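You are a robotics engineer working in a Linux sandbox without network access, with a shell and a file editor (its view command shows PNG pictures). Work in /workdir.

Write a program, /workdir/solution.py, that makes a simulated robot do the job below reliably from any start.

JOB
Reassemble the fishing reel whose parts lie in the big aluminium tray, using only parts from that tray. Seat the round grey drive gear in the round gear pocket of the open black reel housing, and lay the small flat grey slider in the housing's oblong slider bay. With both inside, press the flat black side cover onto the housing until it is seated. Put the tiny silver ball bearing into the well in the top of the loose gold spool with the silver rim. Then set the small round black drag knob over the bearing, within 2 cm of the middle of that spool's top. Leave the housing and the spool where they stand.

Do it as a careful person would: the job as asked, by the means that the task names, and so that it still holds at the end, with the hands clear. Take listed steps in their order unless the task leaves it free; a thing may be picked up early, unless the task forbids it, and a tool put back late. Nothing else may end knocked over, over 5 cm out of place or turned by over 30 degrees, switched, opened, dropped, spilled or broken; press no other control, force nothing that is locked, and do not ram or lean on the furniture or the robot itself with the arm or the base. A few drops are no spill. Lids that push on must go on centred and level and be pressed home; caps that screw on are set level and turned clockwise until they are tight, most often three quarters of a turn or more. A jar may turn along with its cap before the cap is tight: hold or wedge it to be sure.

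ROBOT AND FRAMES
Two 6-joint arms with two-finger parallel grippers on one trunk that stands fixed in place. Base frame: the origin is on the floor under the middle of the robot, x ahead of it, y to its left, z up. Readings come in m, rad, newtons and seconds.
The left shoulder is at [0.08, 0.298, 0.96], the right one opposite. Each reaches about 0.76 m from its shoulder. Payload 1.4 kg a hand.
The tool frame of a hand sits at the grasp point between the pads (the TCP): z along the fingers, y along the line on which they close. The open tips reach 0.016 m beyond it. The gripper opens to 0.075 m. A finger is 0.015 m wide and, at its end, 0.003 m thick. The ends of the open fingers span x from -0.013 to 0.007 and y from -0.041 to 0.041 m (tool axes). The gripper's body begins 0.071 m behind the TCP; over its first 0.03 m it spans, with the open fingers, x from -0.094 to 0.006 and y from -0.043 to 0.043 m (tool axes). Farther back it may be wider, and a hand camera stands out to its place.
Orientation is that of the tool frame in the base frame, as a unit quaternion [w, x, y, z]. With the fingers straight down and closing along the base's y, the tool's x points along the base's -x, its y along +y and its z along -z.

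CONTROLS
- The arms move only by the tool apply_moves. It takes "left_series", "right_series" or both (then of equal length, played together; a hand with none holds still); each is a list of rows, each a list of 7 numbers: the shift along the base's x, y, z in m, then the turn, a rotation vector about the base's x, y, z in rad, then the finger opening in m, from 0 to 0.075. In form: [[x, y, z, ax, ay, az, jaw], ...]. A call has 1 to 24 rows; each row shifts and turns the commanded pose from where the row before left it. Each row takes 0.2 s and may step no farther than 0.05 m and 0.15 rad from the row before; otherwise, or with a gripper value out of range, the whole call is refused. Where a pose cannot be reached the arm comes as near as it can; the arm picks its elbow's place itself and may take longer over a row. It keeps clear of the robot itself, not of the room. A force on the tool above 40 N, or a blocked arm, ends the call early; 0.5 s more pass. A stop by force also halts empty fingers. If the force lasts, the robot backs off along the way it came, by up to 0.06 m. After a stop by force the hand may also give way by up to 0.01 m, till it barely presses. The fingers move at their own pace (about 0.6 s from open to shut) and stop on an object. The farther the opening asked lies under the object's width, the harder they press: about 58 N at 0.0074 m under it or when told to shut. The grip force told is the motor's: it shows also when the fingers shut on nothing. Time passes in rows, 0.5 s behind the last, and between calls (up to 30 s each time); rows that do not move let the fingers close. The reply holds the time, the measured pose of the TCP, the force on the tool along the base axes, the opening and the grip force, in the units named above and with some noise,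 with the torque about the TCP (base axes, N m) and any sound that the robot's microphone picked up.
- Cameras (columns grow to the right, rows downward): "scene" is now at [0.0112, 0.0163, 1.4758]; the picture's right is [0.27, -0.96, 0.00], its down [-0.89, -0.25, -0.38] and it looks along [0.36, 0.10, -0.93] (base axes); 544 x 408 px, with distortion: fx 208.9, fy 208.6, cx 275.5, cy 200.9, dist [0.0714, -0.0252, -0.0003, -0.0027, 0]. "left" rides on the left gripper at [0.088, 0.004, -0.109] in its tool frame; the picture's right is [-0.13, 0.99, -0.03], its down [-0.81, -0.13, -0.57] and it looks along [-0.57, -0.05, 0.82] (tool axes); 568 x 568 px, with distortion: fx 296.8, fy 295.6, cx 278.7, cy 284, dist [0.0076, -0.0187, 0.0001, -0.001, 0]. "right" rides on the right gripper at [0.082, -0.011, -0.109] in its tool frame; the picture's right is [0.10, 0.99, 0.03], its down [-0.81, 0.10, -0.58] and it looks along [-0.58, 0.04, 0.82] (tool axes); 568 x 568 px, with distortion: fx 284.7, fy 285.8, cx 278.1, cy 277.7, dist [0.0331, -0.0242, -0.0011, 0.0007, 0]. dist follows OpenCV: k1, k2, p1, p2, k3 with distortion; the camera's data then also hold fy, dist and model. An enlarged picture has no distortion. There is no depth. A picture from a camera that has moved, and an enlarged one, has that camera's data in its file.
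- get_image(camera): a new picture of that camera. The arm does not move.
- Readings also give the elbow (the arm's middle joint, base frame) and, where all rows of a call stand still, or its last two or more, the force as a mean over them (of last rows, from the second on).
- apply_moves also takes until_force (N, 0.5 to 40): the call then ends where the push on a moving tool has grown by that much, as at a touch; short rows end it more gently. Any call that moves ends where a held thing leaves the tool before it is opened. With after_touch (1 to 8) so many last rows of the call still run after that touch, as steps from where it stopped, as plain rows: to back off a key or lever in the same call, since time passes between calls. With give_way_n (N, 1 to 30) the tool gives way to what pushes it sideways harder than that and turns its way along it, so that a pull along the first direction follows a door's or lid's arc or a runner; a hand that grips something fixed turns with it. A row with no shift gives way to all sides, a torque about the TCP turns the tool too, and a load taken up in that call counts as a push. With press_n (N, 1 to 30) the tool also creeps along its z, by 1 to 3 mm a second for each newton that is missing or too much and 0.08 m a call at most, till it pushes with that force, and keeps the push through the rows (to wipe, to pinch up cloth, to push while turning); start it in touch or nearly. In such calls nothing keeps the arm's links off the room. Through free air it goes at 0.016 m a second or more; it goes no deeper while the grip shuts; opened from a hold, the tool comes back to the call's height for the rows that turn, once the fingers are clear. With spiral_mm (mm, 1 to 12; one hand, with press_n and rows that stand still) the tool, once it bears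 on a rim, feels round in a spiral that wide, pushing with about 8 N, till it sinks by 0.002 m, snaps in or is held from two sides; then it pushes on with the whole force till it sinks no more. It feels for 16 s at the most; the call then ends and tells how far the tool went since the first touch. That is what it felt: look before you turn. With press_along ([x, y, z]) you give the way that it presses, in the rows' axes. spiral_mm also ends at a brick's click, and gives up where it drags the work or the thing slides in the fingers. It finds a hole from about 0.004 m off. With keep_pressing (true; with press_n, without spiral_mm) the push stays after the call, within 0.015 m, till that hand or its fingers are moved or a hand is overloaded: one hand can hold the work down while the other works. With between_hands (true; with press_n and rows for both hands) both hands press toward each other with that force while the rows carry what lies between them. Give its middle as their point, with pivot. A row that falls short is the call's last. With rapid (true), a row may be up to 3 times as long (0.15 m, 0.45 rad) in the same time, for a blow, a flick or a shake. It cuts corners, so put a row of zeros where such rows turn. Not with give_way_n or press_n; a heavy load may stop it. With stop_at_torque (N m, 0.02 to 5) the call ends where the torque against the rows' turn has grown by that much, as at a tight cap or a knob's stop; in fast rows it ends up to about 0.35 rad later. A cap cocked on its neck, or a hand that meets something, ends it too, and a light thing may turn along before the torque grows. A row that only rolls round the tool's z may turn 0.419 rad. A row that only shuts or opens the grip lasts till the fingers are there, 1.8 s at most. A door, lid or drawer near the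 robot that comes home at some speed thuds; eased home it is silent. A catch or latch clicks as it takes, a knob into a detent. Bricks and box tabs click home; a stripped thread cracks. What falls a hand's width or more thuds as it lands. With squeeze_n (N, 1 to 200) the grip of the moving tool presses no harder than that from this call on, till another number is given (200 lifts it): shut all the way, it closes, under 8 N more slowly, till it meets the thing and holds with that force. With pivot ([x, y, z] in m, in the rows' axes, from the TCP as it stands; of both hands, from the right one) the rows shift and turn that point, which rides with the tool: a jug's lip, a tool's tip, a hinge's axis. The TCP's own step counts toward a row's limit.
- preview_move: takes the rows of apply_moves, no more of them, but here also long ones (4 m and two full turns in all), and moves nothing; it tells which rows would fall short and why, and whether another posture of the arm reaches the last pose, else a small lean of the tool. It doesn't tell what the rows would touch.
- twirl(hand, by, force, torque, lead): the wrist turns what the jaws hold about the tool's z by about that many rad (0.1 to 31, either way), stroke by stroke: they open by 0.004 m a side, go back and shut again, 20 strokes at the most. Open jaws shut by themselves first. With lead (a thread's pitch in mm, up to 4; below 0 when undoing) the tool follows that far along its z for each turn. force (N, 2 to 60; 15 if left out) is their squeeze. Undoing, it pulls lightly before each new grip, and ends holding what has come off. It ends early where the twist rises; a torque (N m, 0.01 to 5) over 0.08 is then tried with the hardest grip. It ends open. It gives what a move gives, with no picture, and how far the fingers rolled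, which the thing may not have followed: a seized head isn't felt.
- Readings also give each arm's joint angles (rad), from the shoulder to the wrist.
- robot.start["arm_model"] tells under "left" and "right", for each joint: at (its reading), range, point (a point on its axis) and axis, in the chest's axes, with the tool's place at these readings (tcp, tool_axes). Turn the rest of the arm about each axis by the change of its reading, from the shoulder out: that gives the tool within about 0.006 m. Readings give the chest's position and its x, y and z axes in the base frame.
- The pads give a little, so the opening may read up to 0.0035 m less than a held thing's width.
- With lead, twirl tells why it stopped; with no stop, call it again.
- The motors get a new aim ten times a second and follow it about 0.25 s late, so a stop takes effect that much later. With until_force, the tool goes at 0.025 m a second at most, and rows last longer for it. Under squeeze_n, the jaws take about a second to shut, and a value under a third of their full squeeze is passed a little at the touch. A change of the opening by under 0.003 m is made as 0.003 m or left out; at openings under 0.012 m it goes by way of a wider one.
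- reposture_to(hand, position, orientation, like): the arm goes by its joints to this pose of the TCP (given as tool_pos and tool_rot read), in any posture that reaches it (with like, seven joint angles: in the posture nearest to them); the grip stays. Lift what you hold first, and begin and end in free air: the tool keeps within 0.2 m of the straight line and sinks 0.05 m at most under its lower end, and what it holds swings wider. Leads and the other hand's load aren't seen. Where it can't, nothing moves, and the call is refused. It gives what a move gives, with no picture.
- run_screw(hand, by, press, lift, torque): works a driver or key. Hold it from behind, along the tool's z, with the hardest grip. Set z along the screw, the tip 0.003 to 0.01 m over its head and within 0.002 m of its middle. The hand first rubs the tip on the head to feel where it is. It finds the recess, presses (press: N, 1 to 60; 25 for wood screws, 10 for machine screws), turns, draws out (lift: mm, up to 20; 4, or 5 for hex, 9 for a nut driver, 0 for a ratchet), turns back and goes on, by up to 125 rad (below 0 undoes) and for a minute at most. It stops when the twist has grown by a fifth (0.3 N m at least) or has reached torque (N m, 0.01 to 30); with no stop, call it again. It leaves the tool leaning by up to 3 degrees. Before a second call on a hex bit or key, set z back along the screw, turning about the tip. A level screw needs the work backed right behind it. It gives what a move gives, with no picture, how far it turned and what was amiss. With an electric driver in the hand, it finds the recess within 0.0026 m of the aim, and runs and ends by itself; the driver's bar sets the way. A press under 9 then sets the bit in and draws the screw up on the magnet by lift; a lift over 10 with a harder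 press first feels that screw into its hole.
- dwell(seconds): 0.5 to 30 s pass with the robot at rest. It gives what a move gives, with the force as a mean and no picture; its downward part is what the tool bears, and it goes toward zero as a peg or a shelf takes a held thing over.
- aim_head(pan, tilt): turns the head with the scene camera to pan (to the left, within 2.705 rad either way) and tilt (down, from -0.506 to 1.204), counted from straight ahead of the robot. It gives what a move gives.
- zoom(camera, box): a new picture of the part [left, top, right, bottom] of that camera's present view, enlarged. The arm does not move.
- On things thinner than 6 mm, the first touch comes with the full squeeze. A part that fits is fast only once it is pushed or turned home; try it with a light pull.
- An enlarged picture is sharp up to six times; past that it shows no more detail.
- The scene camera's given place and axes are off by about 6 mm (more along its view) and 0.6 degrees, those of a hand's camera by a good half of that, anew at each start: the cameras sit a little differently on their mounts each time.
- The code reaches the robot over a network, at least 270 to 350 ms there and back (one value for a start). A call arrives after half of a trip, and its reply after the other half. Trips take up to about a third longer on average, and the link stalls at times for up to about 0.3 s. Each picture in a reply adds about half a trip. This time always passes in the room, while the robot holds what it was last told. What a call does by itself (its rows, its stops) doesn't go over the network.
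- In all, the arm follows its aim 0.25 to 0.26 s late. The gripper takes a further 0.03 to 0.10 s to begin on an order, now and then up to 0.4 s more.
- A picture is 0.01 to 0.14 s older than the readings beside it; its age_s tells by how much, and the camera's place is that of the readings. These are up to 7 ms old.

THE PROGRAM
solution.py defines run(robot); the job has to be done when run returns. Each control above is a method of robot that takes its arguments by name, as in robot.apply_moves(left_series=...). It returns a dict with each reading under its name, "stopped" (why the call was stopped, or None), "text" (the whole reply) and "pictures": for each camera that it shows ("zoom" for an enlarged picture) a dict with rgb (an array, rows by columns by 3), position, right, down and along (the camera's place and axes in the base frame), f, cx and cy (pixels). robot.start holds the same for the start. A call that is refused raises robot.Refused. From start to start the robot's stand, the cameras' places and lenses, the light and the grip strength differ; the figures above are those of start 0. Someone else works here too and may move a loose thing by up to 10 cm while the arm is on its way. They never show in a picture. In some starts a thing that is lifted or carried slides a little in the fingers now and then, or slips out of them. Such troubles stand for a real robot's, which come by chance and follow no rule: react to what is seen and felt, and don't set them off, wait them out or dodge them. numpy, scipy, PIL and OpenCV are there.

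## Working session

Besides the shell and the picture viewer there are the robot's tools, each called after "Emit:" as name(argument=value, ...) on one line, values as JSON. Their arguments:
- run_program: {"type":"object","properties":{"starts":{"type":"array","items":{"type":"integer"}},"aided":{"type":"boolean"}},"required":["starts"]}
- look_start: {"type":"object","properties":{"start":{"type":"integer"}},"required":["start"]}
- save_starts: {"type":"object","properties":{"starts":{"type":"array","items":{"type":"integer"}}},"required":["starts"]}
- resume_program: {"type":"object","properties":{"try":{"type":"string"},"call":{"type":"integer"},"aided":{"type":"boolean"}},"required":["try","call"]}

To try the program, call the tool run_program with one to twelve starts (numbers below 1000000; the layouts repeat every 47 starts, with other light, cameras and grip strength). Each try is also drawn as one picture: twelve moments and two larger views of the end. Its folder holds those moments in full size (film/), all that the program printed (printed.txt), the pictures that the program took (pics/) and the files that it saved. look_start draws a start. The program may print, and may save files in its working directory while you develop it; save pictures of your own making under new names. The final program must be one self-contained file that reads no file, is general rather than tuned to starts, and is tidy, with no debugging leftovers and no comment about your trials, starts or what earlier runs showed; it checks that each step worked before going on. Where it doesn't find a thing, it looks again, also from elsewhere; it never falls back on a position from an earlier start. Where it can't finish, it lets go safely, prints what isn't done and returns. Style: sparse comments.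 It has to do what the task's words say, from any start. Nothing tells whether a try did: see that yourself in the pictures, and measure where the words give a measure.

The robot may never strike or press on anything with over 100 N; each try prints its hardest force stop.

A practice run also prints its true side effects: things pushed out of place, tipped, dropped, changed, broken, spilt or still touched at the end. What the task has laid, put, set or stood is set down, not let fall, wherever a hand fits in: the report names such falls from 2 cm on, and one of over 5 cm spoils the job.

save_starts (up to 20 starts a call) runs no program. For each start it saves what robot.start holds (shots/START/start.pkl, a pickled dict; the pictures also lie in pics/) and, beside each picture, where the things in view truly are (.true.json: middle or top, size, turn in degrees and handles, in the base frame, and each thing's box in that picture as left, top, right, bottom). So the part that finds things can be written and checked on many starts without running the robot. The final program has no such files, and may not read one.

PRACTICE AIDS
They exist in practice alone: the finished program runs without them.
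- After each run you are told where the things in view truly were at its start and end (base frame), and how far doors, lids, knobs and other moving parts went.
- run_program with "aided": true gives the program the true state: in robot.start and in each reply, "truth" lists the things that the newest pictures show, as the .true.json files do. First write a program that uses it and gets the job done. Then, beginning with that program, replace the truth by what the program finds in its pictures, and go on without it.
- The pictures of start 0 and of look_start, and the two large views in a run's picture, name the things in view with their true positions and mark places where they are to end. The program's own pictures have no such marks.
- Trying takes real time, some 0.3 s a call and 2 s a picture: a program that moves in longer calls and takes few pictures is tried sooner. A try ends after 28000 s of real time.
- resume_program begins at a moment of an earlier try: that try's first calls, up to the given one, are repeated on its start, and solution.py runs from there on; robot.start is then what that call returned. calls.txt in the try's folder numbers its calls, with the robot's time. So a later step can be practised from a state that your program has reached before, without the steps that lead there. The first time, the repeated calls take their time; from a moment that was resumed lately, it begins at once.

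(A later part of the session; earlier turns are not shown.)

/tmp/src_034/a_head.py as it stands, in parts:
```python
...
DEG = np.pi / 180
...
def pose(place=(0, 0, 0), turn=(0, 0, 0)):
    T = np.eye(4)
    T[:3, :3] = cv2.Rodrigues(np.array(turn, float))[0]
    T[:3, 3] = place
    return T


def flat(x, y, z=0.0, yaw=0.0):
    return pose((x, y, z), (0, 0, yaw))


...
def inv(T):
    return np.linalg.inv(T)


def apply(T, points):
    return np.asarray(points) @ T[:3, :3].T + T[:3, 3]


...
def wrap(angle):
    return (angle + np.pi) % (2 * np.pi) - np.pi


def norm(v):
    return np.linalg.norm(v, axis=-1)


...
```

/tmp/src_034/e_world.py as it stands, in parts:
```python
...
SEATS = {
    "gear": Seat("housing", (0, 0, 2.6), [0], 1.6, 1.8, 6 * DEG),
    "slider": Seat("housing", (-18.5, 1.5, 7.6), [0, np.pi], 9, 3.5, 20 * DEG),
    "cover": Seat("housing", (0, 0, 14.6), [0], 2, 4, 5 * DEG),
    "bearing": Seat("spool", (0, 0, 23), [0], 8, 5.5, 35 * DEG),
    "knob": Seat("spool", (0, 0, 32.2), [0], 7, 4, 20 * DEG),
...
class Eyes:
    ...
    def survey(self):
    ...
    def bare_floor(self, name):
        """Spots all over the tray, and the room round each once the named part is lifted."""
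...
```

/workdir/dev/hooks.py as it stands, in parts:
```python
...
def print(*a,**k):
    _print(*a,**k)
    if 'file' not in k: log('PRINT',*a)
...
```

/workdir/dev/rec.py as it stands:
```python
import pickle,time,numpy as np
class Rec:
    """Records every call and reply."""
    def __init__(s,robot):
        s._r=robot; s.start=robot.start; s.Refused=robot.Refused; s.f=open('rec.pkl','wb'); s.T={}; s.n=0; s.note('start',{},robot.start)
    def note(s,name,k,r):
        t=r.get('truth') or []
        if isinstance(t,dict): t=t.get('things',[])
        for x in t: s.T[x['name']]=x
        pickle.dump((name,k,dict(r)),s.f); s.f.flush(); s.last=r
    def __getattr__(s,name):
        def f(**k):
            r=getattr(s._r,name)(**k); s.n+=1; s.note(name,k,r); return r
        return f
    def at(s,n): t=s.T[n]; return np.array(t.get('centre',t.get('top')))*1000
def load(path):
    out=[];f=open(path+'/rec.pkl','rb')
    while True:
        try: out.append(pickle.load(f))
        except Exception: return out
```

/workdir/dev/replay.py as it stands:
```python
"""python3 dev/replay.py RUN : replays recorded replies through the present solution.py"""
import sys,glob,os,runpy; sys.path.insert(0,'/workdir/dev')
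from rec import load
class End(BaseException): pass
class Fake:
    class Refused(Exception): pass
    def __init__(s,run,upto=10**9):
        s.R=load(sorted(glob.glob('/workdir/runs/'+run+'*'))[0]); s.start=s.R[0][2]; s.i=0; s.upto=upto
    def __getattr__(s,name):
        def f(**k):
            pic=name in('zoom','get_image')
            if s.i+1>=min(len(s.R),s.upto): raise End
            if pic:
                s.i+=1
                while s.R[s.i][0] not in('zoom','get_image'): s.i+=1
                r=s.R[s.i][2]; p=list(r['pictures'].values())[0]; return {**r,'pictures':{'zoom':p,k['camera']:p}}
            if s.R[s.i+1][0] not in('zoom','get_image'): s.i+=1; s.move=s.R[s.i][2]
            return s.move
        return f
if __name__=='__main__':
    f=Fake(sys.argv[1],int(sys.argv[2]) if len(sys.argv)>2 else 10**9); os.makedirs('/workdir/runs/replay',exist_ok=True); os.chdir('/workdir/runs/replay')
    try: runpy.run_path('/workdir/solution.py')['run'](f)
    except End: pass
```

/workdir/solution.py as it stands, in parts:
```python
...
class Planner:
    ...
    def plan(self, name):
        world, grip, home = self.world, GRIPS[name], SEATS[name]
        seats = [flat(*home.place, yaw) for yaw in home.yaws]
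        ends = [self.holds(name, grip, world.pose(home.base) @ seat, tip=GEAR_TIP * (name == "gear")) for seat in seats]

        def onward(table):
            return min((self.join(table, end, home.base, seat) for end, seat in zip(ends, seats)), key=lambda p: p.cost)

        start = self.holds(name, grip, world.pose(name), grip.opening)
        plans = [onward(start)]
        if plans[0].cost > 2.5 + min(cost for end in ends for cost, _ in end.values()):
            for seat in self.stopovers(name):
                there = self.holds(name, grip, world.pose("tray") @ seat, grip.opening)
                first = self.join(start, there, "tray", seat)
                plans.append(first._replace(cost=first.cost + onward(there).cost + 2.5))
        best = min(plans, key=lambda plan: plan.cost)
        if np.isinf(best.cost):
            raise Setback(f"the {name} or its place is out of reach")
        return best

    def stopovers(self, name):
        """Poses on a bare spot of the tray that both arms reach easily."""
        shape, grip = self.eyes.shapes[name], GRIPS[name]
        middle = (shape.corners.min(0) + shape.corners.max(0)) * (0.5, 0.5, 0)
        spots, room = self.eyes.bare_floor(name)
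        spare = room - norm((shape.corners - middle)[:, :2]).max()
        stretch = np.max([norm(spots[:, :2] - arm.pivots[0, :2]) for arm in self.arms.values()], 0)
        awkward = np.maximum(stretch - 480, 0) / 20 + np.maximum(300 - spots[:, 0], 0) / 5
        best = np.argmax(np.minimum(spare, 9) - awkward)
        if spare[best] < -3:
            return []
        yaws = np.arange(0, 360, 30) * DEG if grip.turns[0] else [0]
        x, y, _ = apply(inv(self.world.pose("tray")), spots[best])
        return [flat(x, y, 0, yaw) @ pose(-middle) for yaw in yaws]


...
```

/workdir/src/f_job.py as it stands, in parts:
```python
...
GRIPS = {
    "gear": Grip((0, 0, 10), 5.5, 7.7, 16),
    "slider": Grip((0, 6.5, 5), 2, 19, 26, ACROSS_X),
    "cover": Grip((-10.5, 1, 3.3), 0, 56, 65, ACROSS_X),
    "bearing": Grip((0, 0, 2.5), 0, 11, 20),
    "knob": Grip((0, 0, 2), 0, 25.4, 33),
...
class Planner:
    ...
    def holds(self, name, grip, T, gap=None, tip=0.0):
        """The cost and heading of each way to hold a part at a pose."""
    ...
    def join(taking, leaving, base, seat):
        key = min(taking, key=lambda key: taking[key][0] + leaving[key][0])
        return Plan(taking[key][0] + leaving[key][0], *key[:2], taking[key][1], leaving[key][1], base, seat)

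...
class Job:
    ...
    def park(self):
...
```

View /workdir/m.png

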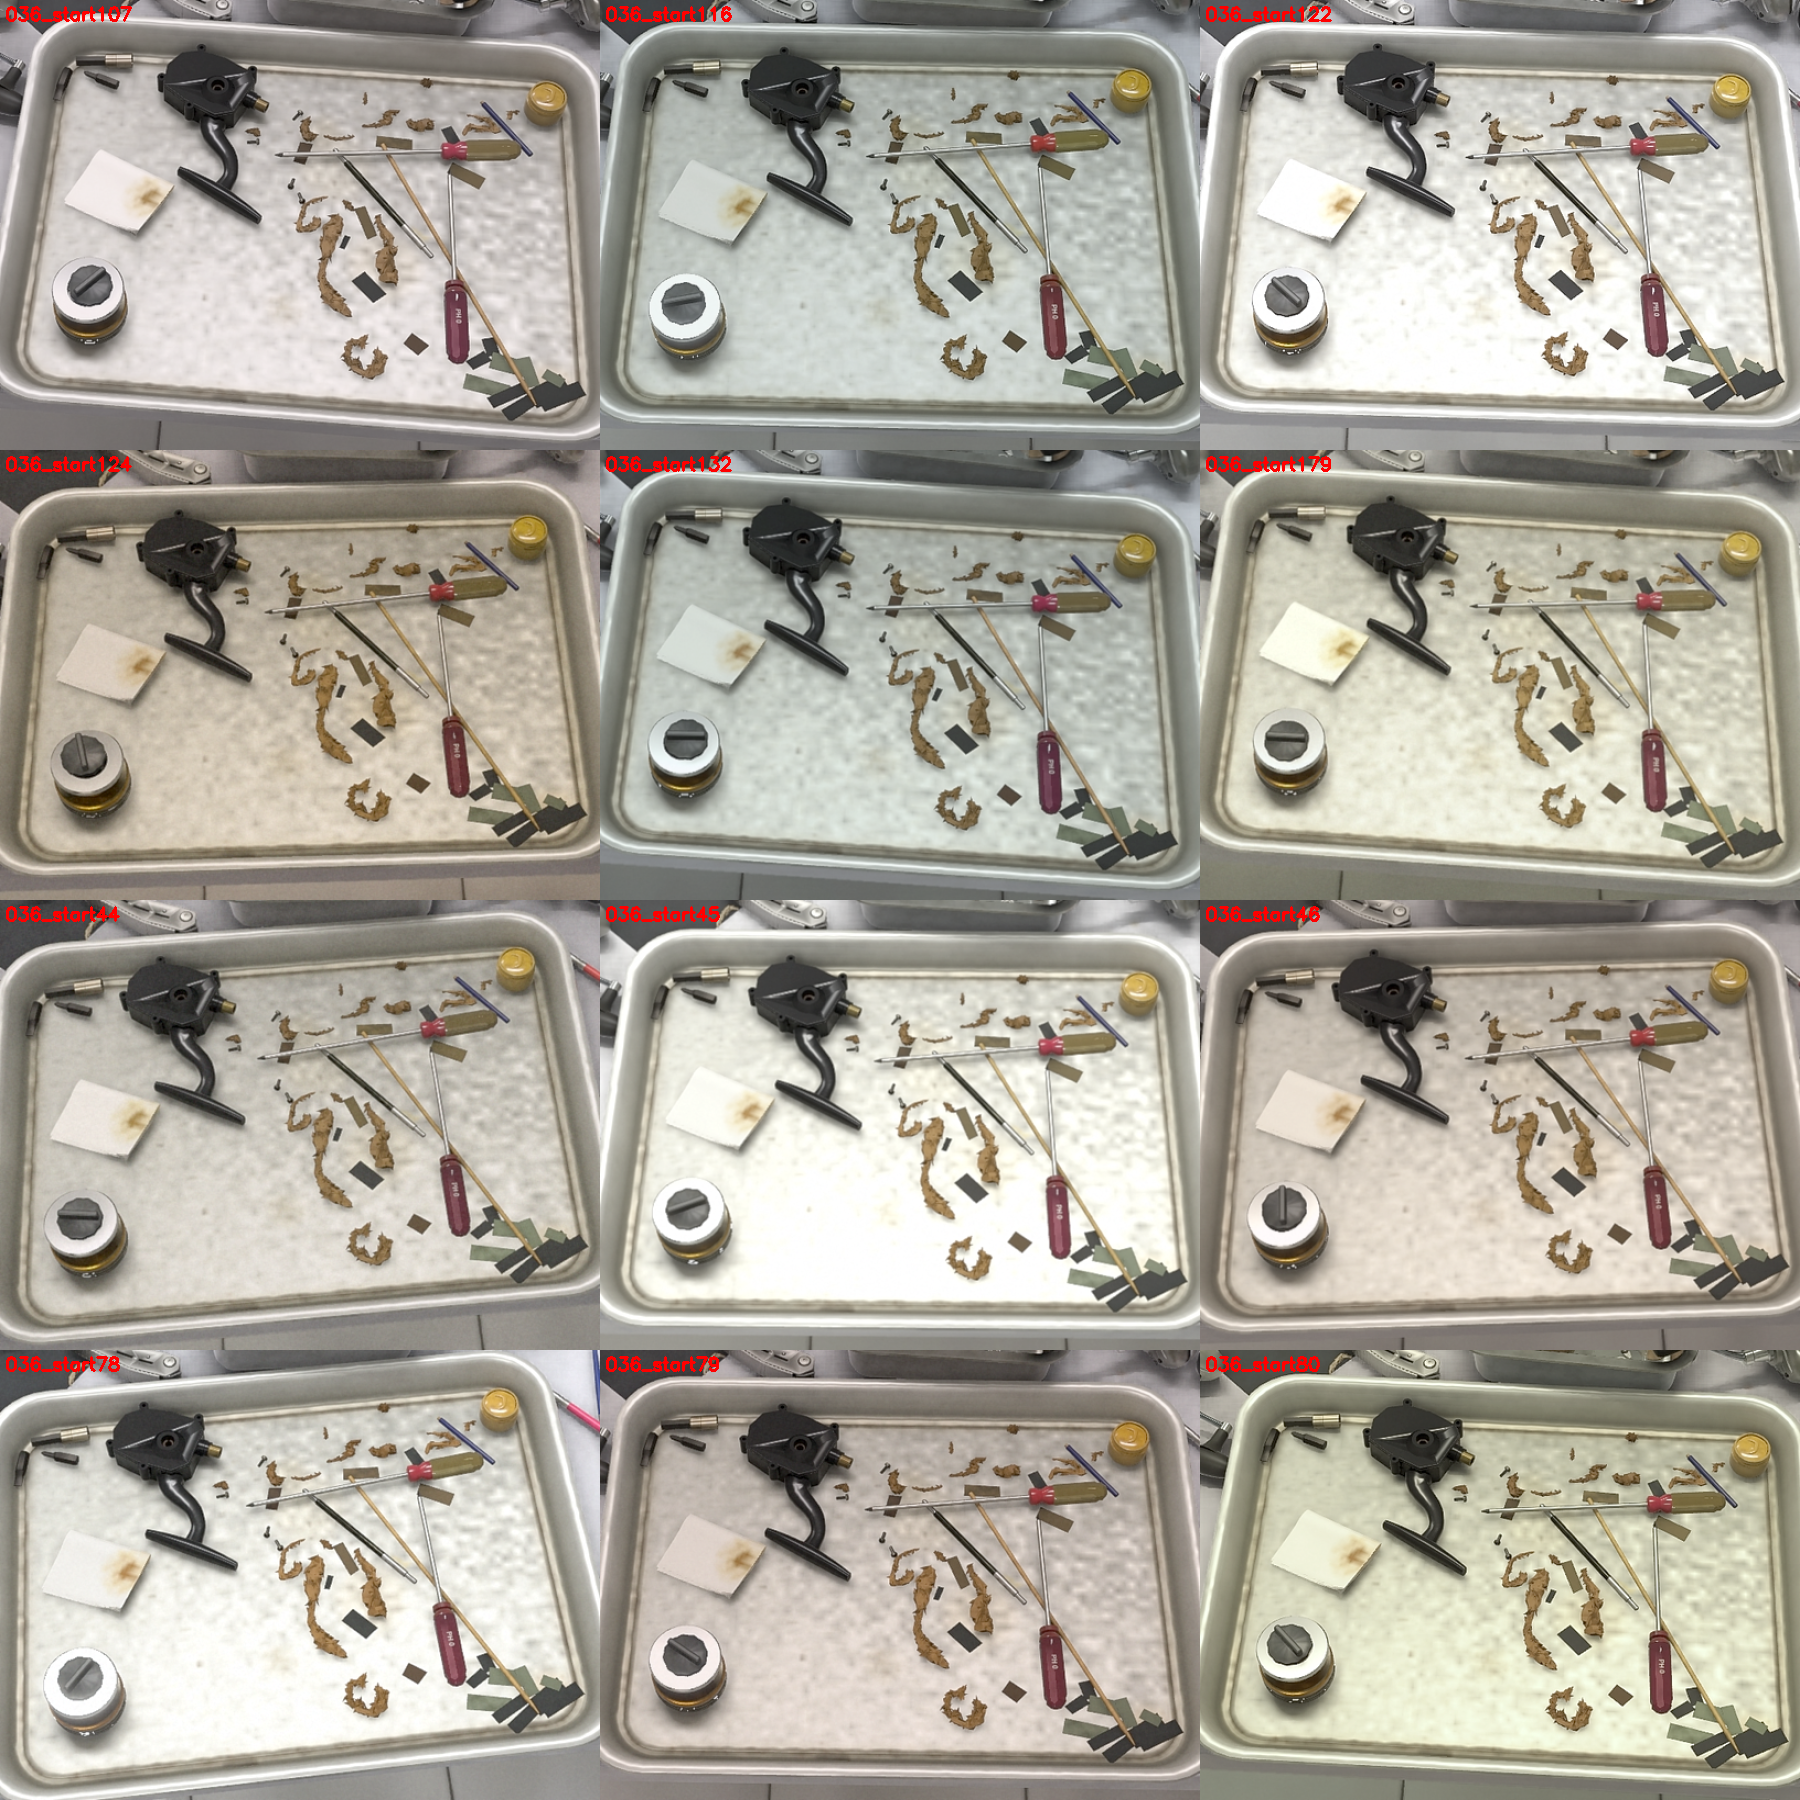

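```bash
cd /workdir && cat > dev/strip.py <<'E'
import sys,glob,cv2,json,numpy as np
d='/workdir/runs/'+sys.argv[1]; lo,hi=int(sys.argv[2]),int(sys.argv[3]); c=int(sys.argv[4]) if len(sys.argv)>4 else 7; s=int(sys.argv[5]) if len(sys.argv)>5 else 260
fs=sorted(glob.glob(d+'/pics/*.png'),key=lambda s:int(s.split('/')[-1].split('_')[0])); ims=[]
for f in fs:
    n=int(f.split('/')[-1].split('_')[0])
    if lo<=n<=hi:
        im=cv2.imread(f); im=(255*(im/255.)**0.7).astype(np.uint8); im=cv2.resize(im,(s,s),interpolation=cv2.INTER_AREA)
        cv2.putText(im,str(n),(5,20),0,0.6,(0,0,255),2); ims.append(im)
while len(ims)%c: ims.append(ims[0]*0)
cv2.imwrite('/workdir/m.png',np.vstack([np.hstack(ims[i:i+c]) for i in range(0,len(ims),c)]))
E
python3 dev/strip.py 036_start132 40 170; ls runs/036_start132/pics/*.png | wc -l
```

```text
117
```

View /workdir/m.png

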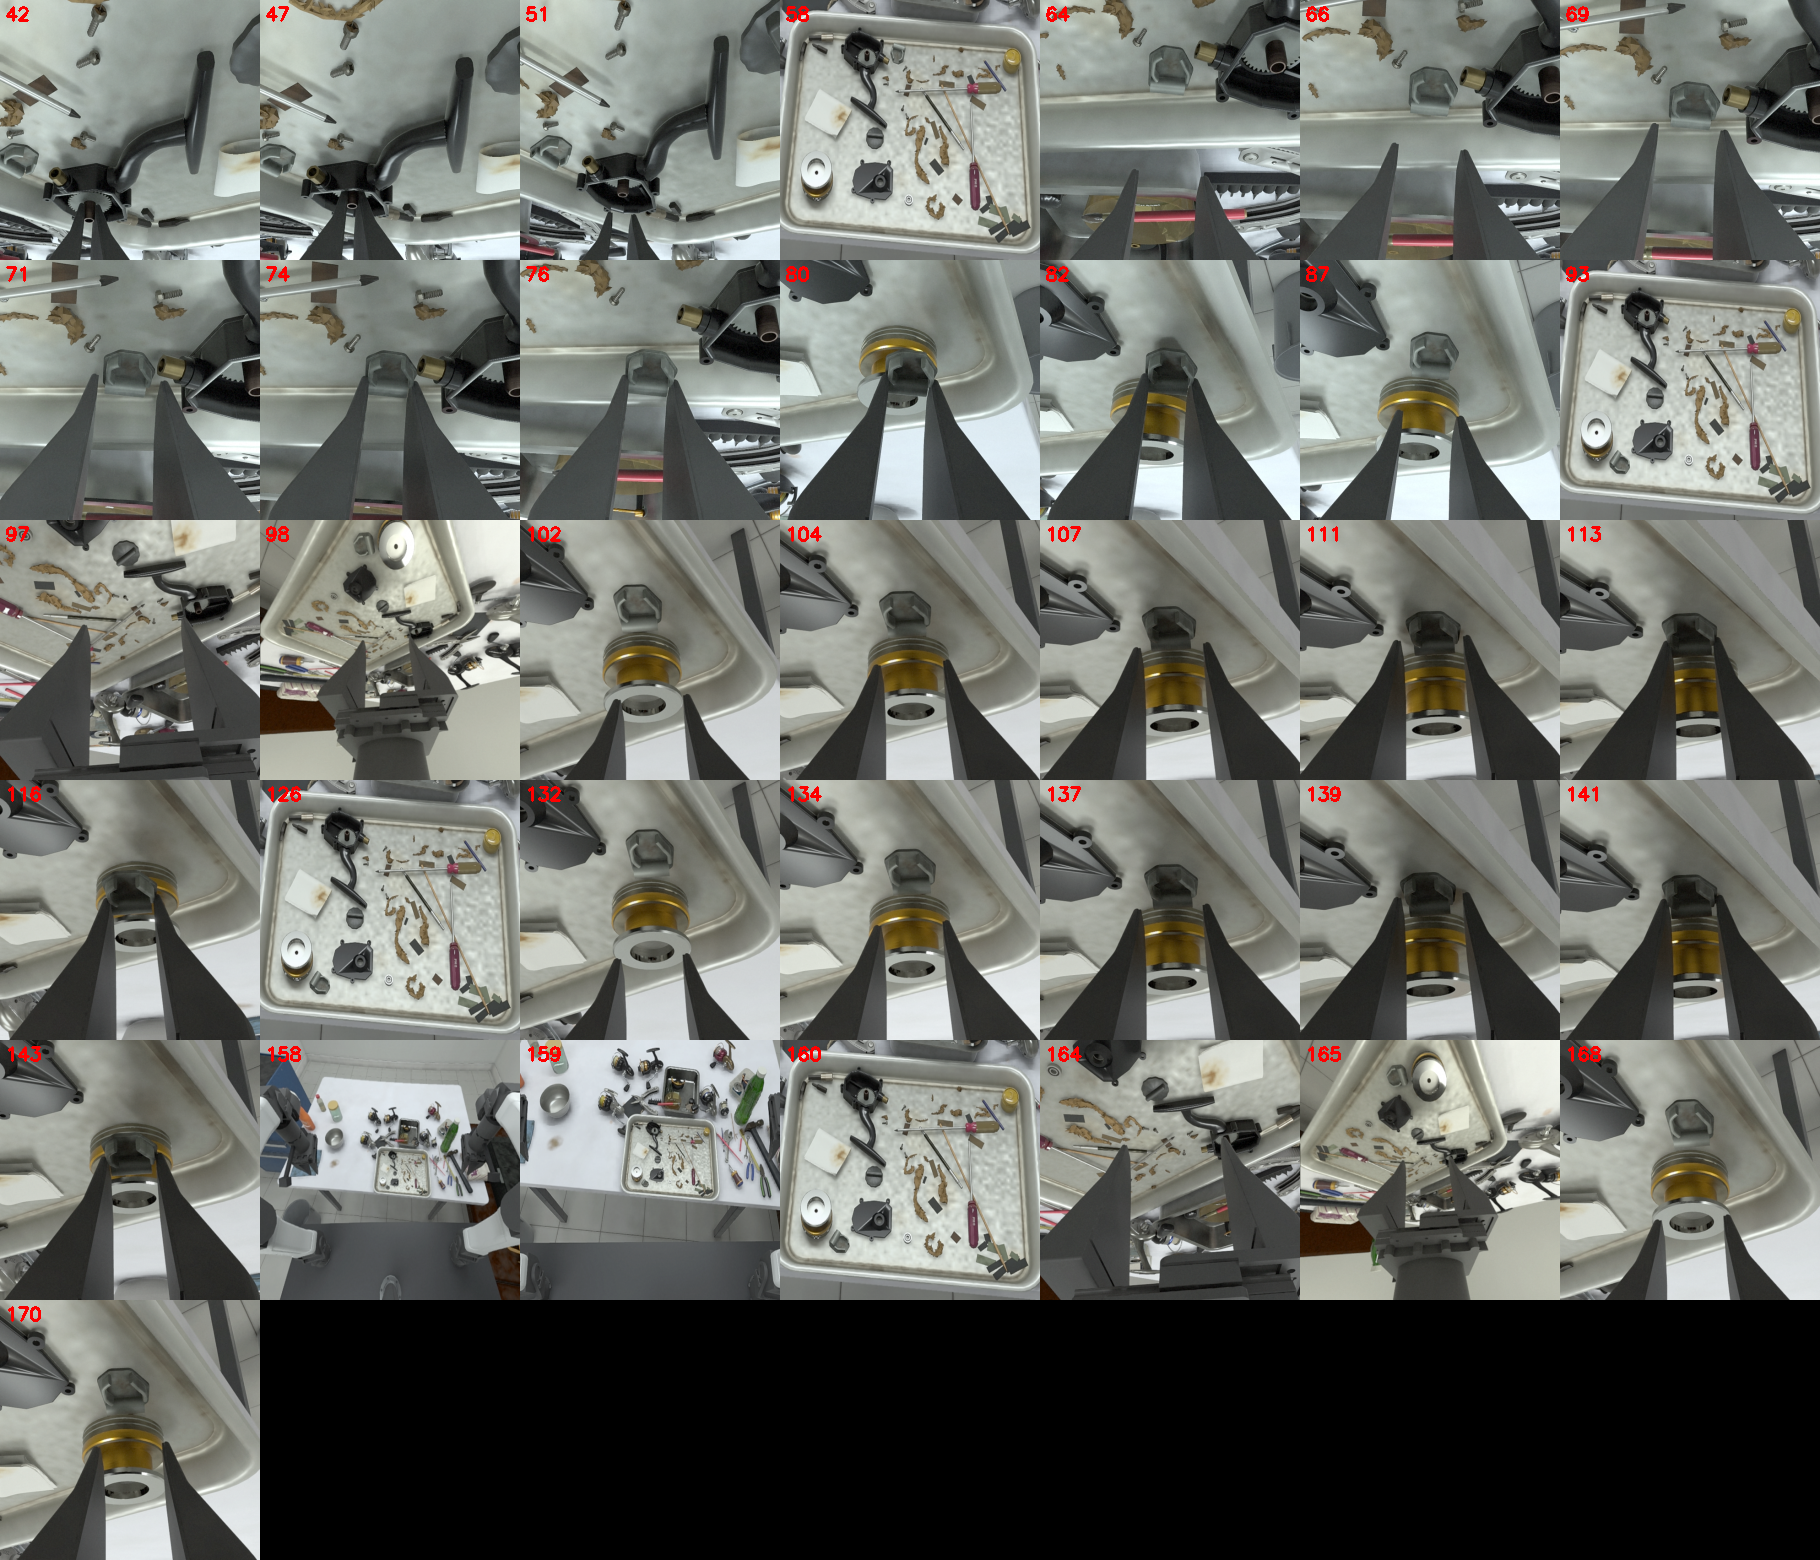

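```bash
cd /workdir && python3 dev/strip.py 036_start132 171 300 8 225; cp m.png m1.png; python3 dev/strip.py 036_start179 56 175 8 225
```

```text
(no output)
```

View /workdir/m1.png

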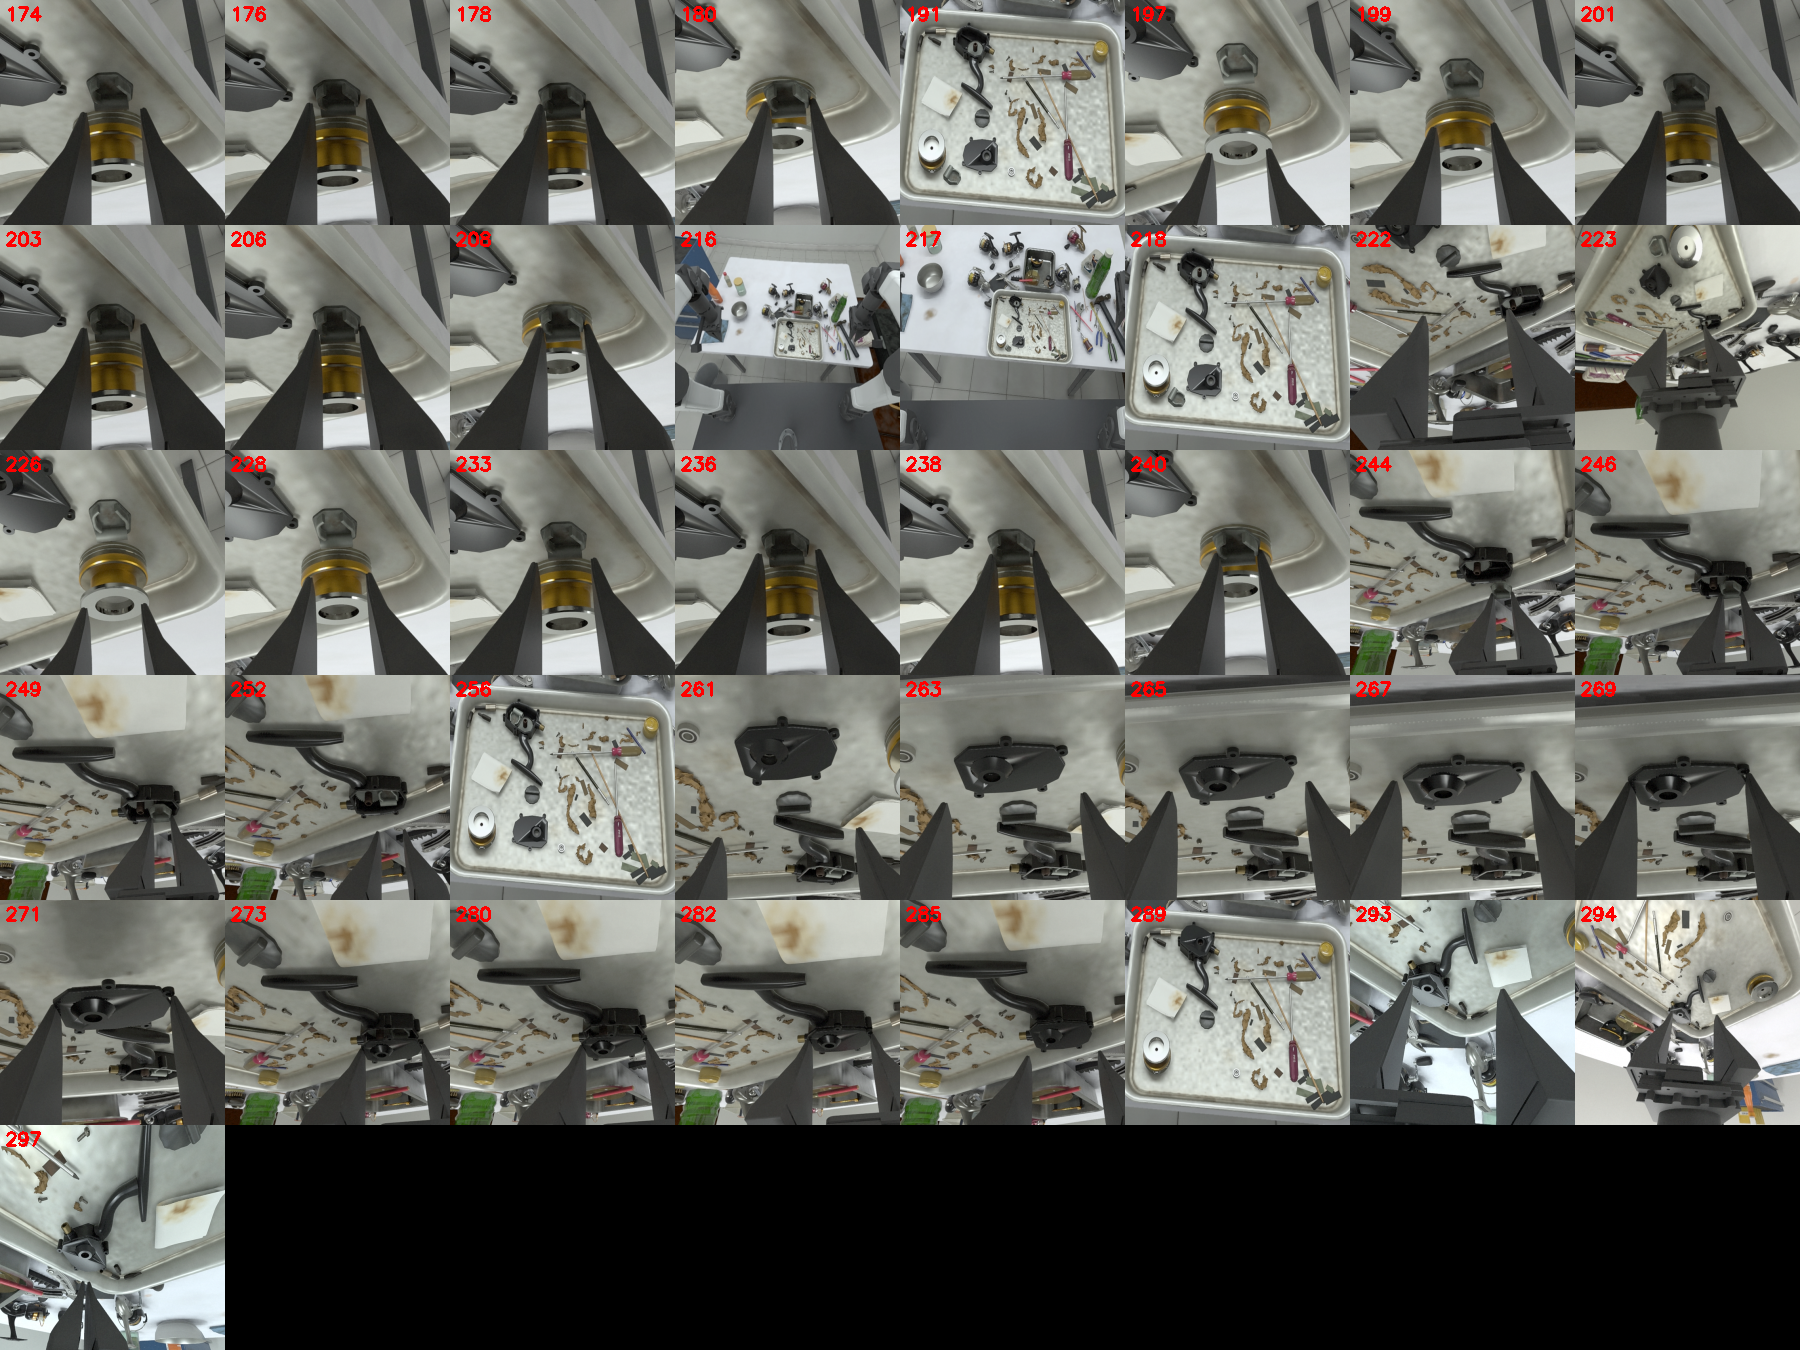

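View /workdir/m.png

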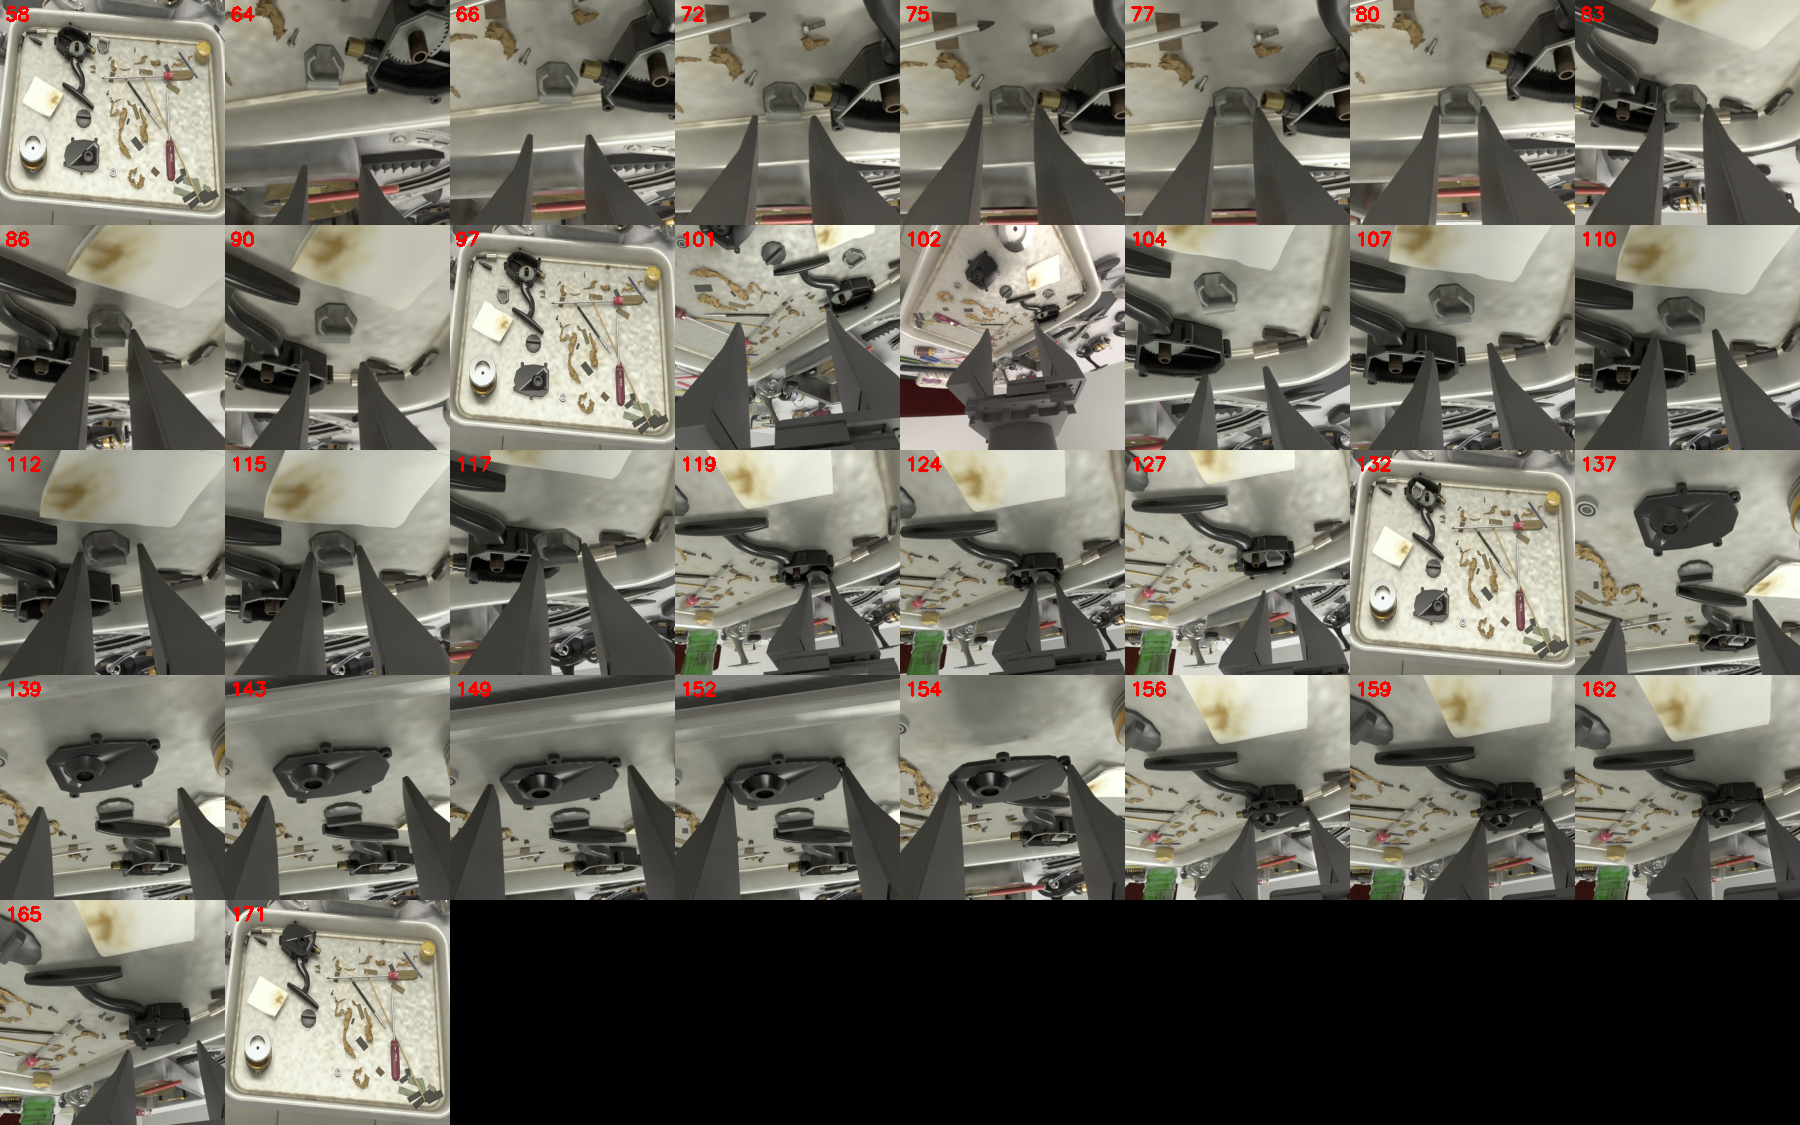

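```bash
cd /workdir && cat > dev/stops.py <<'E'
import sys; sys.path.insert(0,'/workdir')
from dev.core import *
from replay import Fake, End
from multiprocessing import Pool
cv2.setNumThreads(1)
def one(run):
    out=[run]
    f=Fake(run); j=Job(f); j.park(); j.eyes.survey(); self=j.planner; name='slider'
    world, grip, home = self.world, GRIPS[name], SEATS[name]
    seats = [flat(*home.place, yaw) for yaw in home.yaws]
    ends = [self.holds(name, grip, world.pose(home.base) @ seat) for seat in seats]
    onward=lambda table: min((self.join(table, end, home.base, seat) for end, seat in zip(ends, seats)), key=lambda p: p.cost)
    start = self.holds(name, grip, world.pose(name), grip.opening)
    out.append(f'direct {onward(start).cost:.1f}')
    shape=self.eyes.shapes[name]
    middle = (shape.corners.min(0) + shape.corners.max(0)) * (0.5, 0.5, 0)
    spots, room = self.eyes.bare_floor(name)
    spare = room - norm((shape.corners - middle)[:, :2]).max()
    stretch = np.max([norm(spots[:, :2] - arm.pivots[0, :2]) for arm in self.arms.values()], 0)
    merit = np.minimum(spare,9)-(np.maximum(stretch - 480, 0) / 20 + np.maximum(300 - spots[:, 0], 0) / 5)
    for k in range(5):
        best=np.argmax(merit); x, y, _ = apply(inv(self.world.pose("tray")), spots[best]); res=[]; t=time.time()
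        for yaw in np.arange(0,360,30)*DEG:
            seat=flat(x, y, 0, yaw) @ pose(-middle)
            there = self.holds(name, grip, world.pose("tray") @ seat, grip.opening)
            a=self.join(start, there, "tray", seat); b=onward(there); res.append((a.cost+b.cost+2.5,a.cost,b.cost,a.side,b.side,a.lean/DEG,b.lean/DEG,wrap(b.first)/DEG))
        r=min(res)
        out.append(f'  spot {spots[best][:2].round()} tray {x:.0f},{y:.0f} spare {spare[best]:.1f} merit {merit[best]:.1f}: {r[0]:.1f} = {r[1]:.1f}+{r[2]:.1f} {r[3]} {r[4]} leans {r[5]:.0f} {r[6]:.0f} heading {r[7]:.0f}  {time.time()-t:.1f}s')
        merit[norm(spots-spots[best])<40]=-np.inf
    return '\n'.join(out)
if __name__=='__main__':
    with Pool(2) as P:
        for r in P.imap(one,sys.argv[1:]): print(r,flush=True)
E
export OMP_NUM_THREADS=1 OPENBLAS_NUM_THREADS=1; time python3 dev/stops.py 035_start38 035_start85 033_start29 033_start28 032_start22 032_start23
```

```text
035_start38
direct 12.4
  spot [348.  11.] tray -97,91 spare 3.0 merit 3.0: 13.1 = 2.9+7.6 right left leans 24 28 heading 56  3.5s
  spot [402.   4.] tray -42,88 spare 2.0 merit 2.0: 10.2 = 3.0+4.8 right left leans 24 28 heading 26  3.5s
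  spot [459.  42.] tray 12,130 spare 2.2 merit -0.1: 9.6 = 3.5+3.5 right left leans 24 28 heading -4  3.4s
  spot [338. -68.] tray -101,11 spare -0.2 merit -0.2: 9.1 = 3.6+3.0 right left leans 24 24 heading -94  3.5s
  spot [498.  18.] tray 51,109 spare 2.4 merit -0.6: 9.4 = 3.4+3.5 right left leans 24 28 heading -4  3.4s
035_start85
direct 14.2
  spot [498.  14.] tray 54,103 spare 6.0 merit 3.1: 9.6 = 3.5+3.6 right left leans 24 28 heading -4  3.4s
  spot [400.   6.] tray -42,88 spare 2.4 merit 2.4: 9.8 = 3.6+3.7 right left leans 24 28 heading -4  3.4s
  spot [458.  44.] tray 12,130 spare 2.4 merit 0.1: 9.6 = 3.5+3.6 right left leans 24 28 heading -4  3.3s
  spot [342.  16.] tray -101,94 spare -1.0 merit -1.0: 16.1 = 4.8+8.8 right left leans 28 28 heading 56  3.4s
  spot [418.  45.] tray -27,128 spare -1.2 merit -2.0: 9.6 = 3.5+3.6 right left leans 24 24 heading -94  3.3s
033_start29
direct inf
  spot [405.  54.] tray -42,89 spare 2.0 merit 1.3: 7.6 = 2.4+2.8 right left leans 24 20 heading 29  3.4s
  spot [502.  66.] tray 54,103 spare 5.6 merit 0.9: 7.7 = 2.8+2.5 right left leans 24 20 heading 29  3.4s
  spot [347.  61.] tray -100,95 spare 0.6 merit 0.6: 9.5 = 2.3+4.7 right left leans 24 20 heading 59  3.3s
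  spot [518. 104.] tray 69,141 spare 4.8 merit -1.7: 9.9 = 5.1+2.3 right left leans 32 20 heading 29  3.3s
  spot [376. -40.] tray -69,-6 spare -3.6 merit -3.6: 8.4 = 3.1+2.8 right left leans 24 24 heading -91  3.1s
033_start28
direct 6.7
  spot [351.  30.] tray -97,91 spare 3.0 merit 3.0: 12.7 = 3.4+6.8 right left leans 24 24 heading 58  3.4s
  spot [504.  36.] tray 55,103 spare 6.0 merit 2.2: 10.1 = 3.5+4.1 right left leans 24 24 heading 28  3.3s
  spot [406.  25.] tray -42,88 spare 2.0 merit 2.0: 9.9 = 4.0+3.5 right left leans 24 24 heading -2  3.3s
  spot [346. -50.] tray -99,11 spare 1.0 merit 1.0: 9.3 = 4.0+2.8 right left leans 24 24 heading -92  3.3s
  spot [462.  66.] tray 12,131 spare 1.6 merit -1.5: 9.9 = 4.1+3.3 right left leans 24 24 heading -2  3.2s
032_start22
direct 6.4
  spot [350.  49.] tray -39,90 spare 5.8 merit 5.8: 8.0 = 4.4+1.1 right left leans 28 12 heading -92  3.3s
  spot [451.  97.] tray 60,141 spare 4.0 merit 0.2: 7.7 = 4.8+0.5 right left leans 28 12 heading -2  3.4s
  spot [402.  88.] tray 11,131 spare 2.0 merit 0.1: 8.0 = 4.1+1.3 right left leans 28 12 heading 28  3.3s
  spot [290.  46.] tray -98,85 spare 0.8 merit -1.1: 8.2 = 5.3+0.4 right left leans 28 12 heading -62  3.3s
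  spot [487. -34.] tray 100,12 spare 1.6 merit -1.5: 8.8 = 4.3+1.9 right left leans 28 20 heading -2  3.4s
032_start23
direct 5.9
  spot [381.  54.] tray -37,88 spare 5.8 merit 5.8: 6.4 = 1.8+2.1 right left leans 20 12 heading 28  3.3s
  spot [321.  59.] tray -97,90 spare 3.0 merit 3.0: 7.2 = 2.1+2.6 right left leans 20 16 heading -92  3.3s
  spot [319. -19.] tray -96,12 spare 0.8 merit 0.8: 6.8 = 3.3+1.0 right left leans 20 16 heading -62  3.2s
  spot [470.  72.] tray 51,109 spare 2.8 merit -0.9: 6.2 = 2.0+1.7 right left leans 20 16 heading 28  3.3s
  spot [431.  94.] tray 11,130 spare 2.0 merit -1.1: 6.1 = 1.8+1.7 right left leans 20 16 heading 28  3.2s
real	1m24.972s
user	2m46.973s
sys	0m1.043s
```

```bash
cd /workdir && python3 - <<'E'
from dev.ed import *
sub('f','''            for seat in self.stopovers(name):
''','''            for seat, spare in self.stopovers(name):
''')
sub('f','''cost=first.cost + onward(there).cost + 2.5))
''','''cost=first.cost + onward(there).cost + 2.5 + 0.3 * max(0, 6 - spare)))
''')
sub('f','''        """Poses on a bare spot of the tray that both arms reach easily."""
''','''        """Poses on bare spots of the tray that both arms reach easily, each with its room to spare."""
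''')
sub('f','''        awkward = np.maximum(stretch - 480, 0) / 20 + np.maximum(300 - spots[:, 0], 0) / 5
        best = np.argmax(np.minimum(spare, 9) - awkward)
        if spare[best] < -3:
            return []
        yaws = np.arange(0, 360, 30) * DEG if grip.turns[0] else [0]
        x, y, _ = apply(inv(self.world.pose("tray")), spots[best])
        return [flat(x, y, 0, yaw) @ pose(-middle) for yaw in yaws]
''','''        merit = np.minimum(spare, 9) - np.maximum(stretch - 480, 0) / 20 - np.maximum(300 - spots[:, 0], 0) / 5
        yaws = np.arange(0, 360, 30) * DEG if grip.turns[0] else [0]
        for _ in range(4):
            best = np.argmax(merit)
            merit[norm(spots - spots[best]) < 40] = -np.inf
            x, y, _ = apply(inv(self.world.pose("tray")), spots[best])
            if spare[best] > -3:
                yield from ((flat(x, y, 0, yaw) @ pose(-middle), spare[best]) for yaw in yaws)
''')
E
export OMP_NUM_THREADS=1 OPENBLAS_NUM_THREADS=1; time python3 dev/plans.py 035_start38 035_start85 033_start29 033_start28 032_start22 032_start23 033_start30; cat src/*.py > solution.py; awk 'length>120' solution.py; python3 -m pyflakes solution.py; cp solution.py /tmp/solution_037.py
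```

```text
035_start38 gear r  3.7 l24   e1.44/1.42 | slid r 10.7 l24 T e1.00/1.03 | cove l  3.7 l24   e1.58/0.70 | bear r  0.0 l 8   e1.77/1.06 | knob l  0.3 l12   e0.97/1.60
035_start85 gear r  3.7 l24   e1.41/1.39 | slid r  9.6 l24 T e0.95/0.88 | cove l  3.9 l28   e1.63/0.91 | bear r  0.0 l 4   e1.65/0.90 | knob l  0.3 l12   e0.93/1.61
033_start29 gear r  3.7 l24   e1.20/1.13 | slid r  7.8 l24 T e0.89/0.73 | cove l  2.3 l20   e1.64/0.73 | bear l  0.0 l 4   e1.07/1.54 | knob l  0.0 l 8   e1.02/1.62
033_start28 gear r  3.7 l24   e1.28/1.26 | slid l  6.7 l32   e0.62/1.12 | cove l  3.1 l24   e1.60/0.77 | bear l  0.0 l 8   e0.99/1.53 | knob l  0.1 l 8   e0.79/1.51
032_start22 gear r  3.7 l24   e1.61/1.52 | slid r  6.4 l32   e1.62/0.73 | cove l  1.5 l12   e1.71/0.88 | bear l  0.0 l 4   e1.34/1.79 | knob l  0.0 l 8   e1.36/1.86
032_start23 gear r  3.7 l24   e1.45/1.34 | slid l  5.9 l32   e0.75/1.53 | cove l  1.3 l16   e1.71/0.86 | bear l  0.0 l 4   e1.22/1.70 | knob l  0.0 l 4   e1.10/1.68
033_start30 gear r  6.1 l32   e1.07/0.92 | slid l  4.6 l32   e0.88/1.20 | cove l  2.7 l24   e1.77/0.91 | bear l  0.0 l 4   e1.11/1.53 | knob l  0.0 l 8   e1.03/1.62
real	2m15.544s
user	4m24.475s
sys	0m1.741s
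python3.13: No module named pyflakes
```

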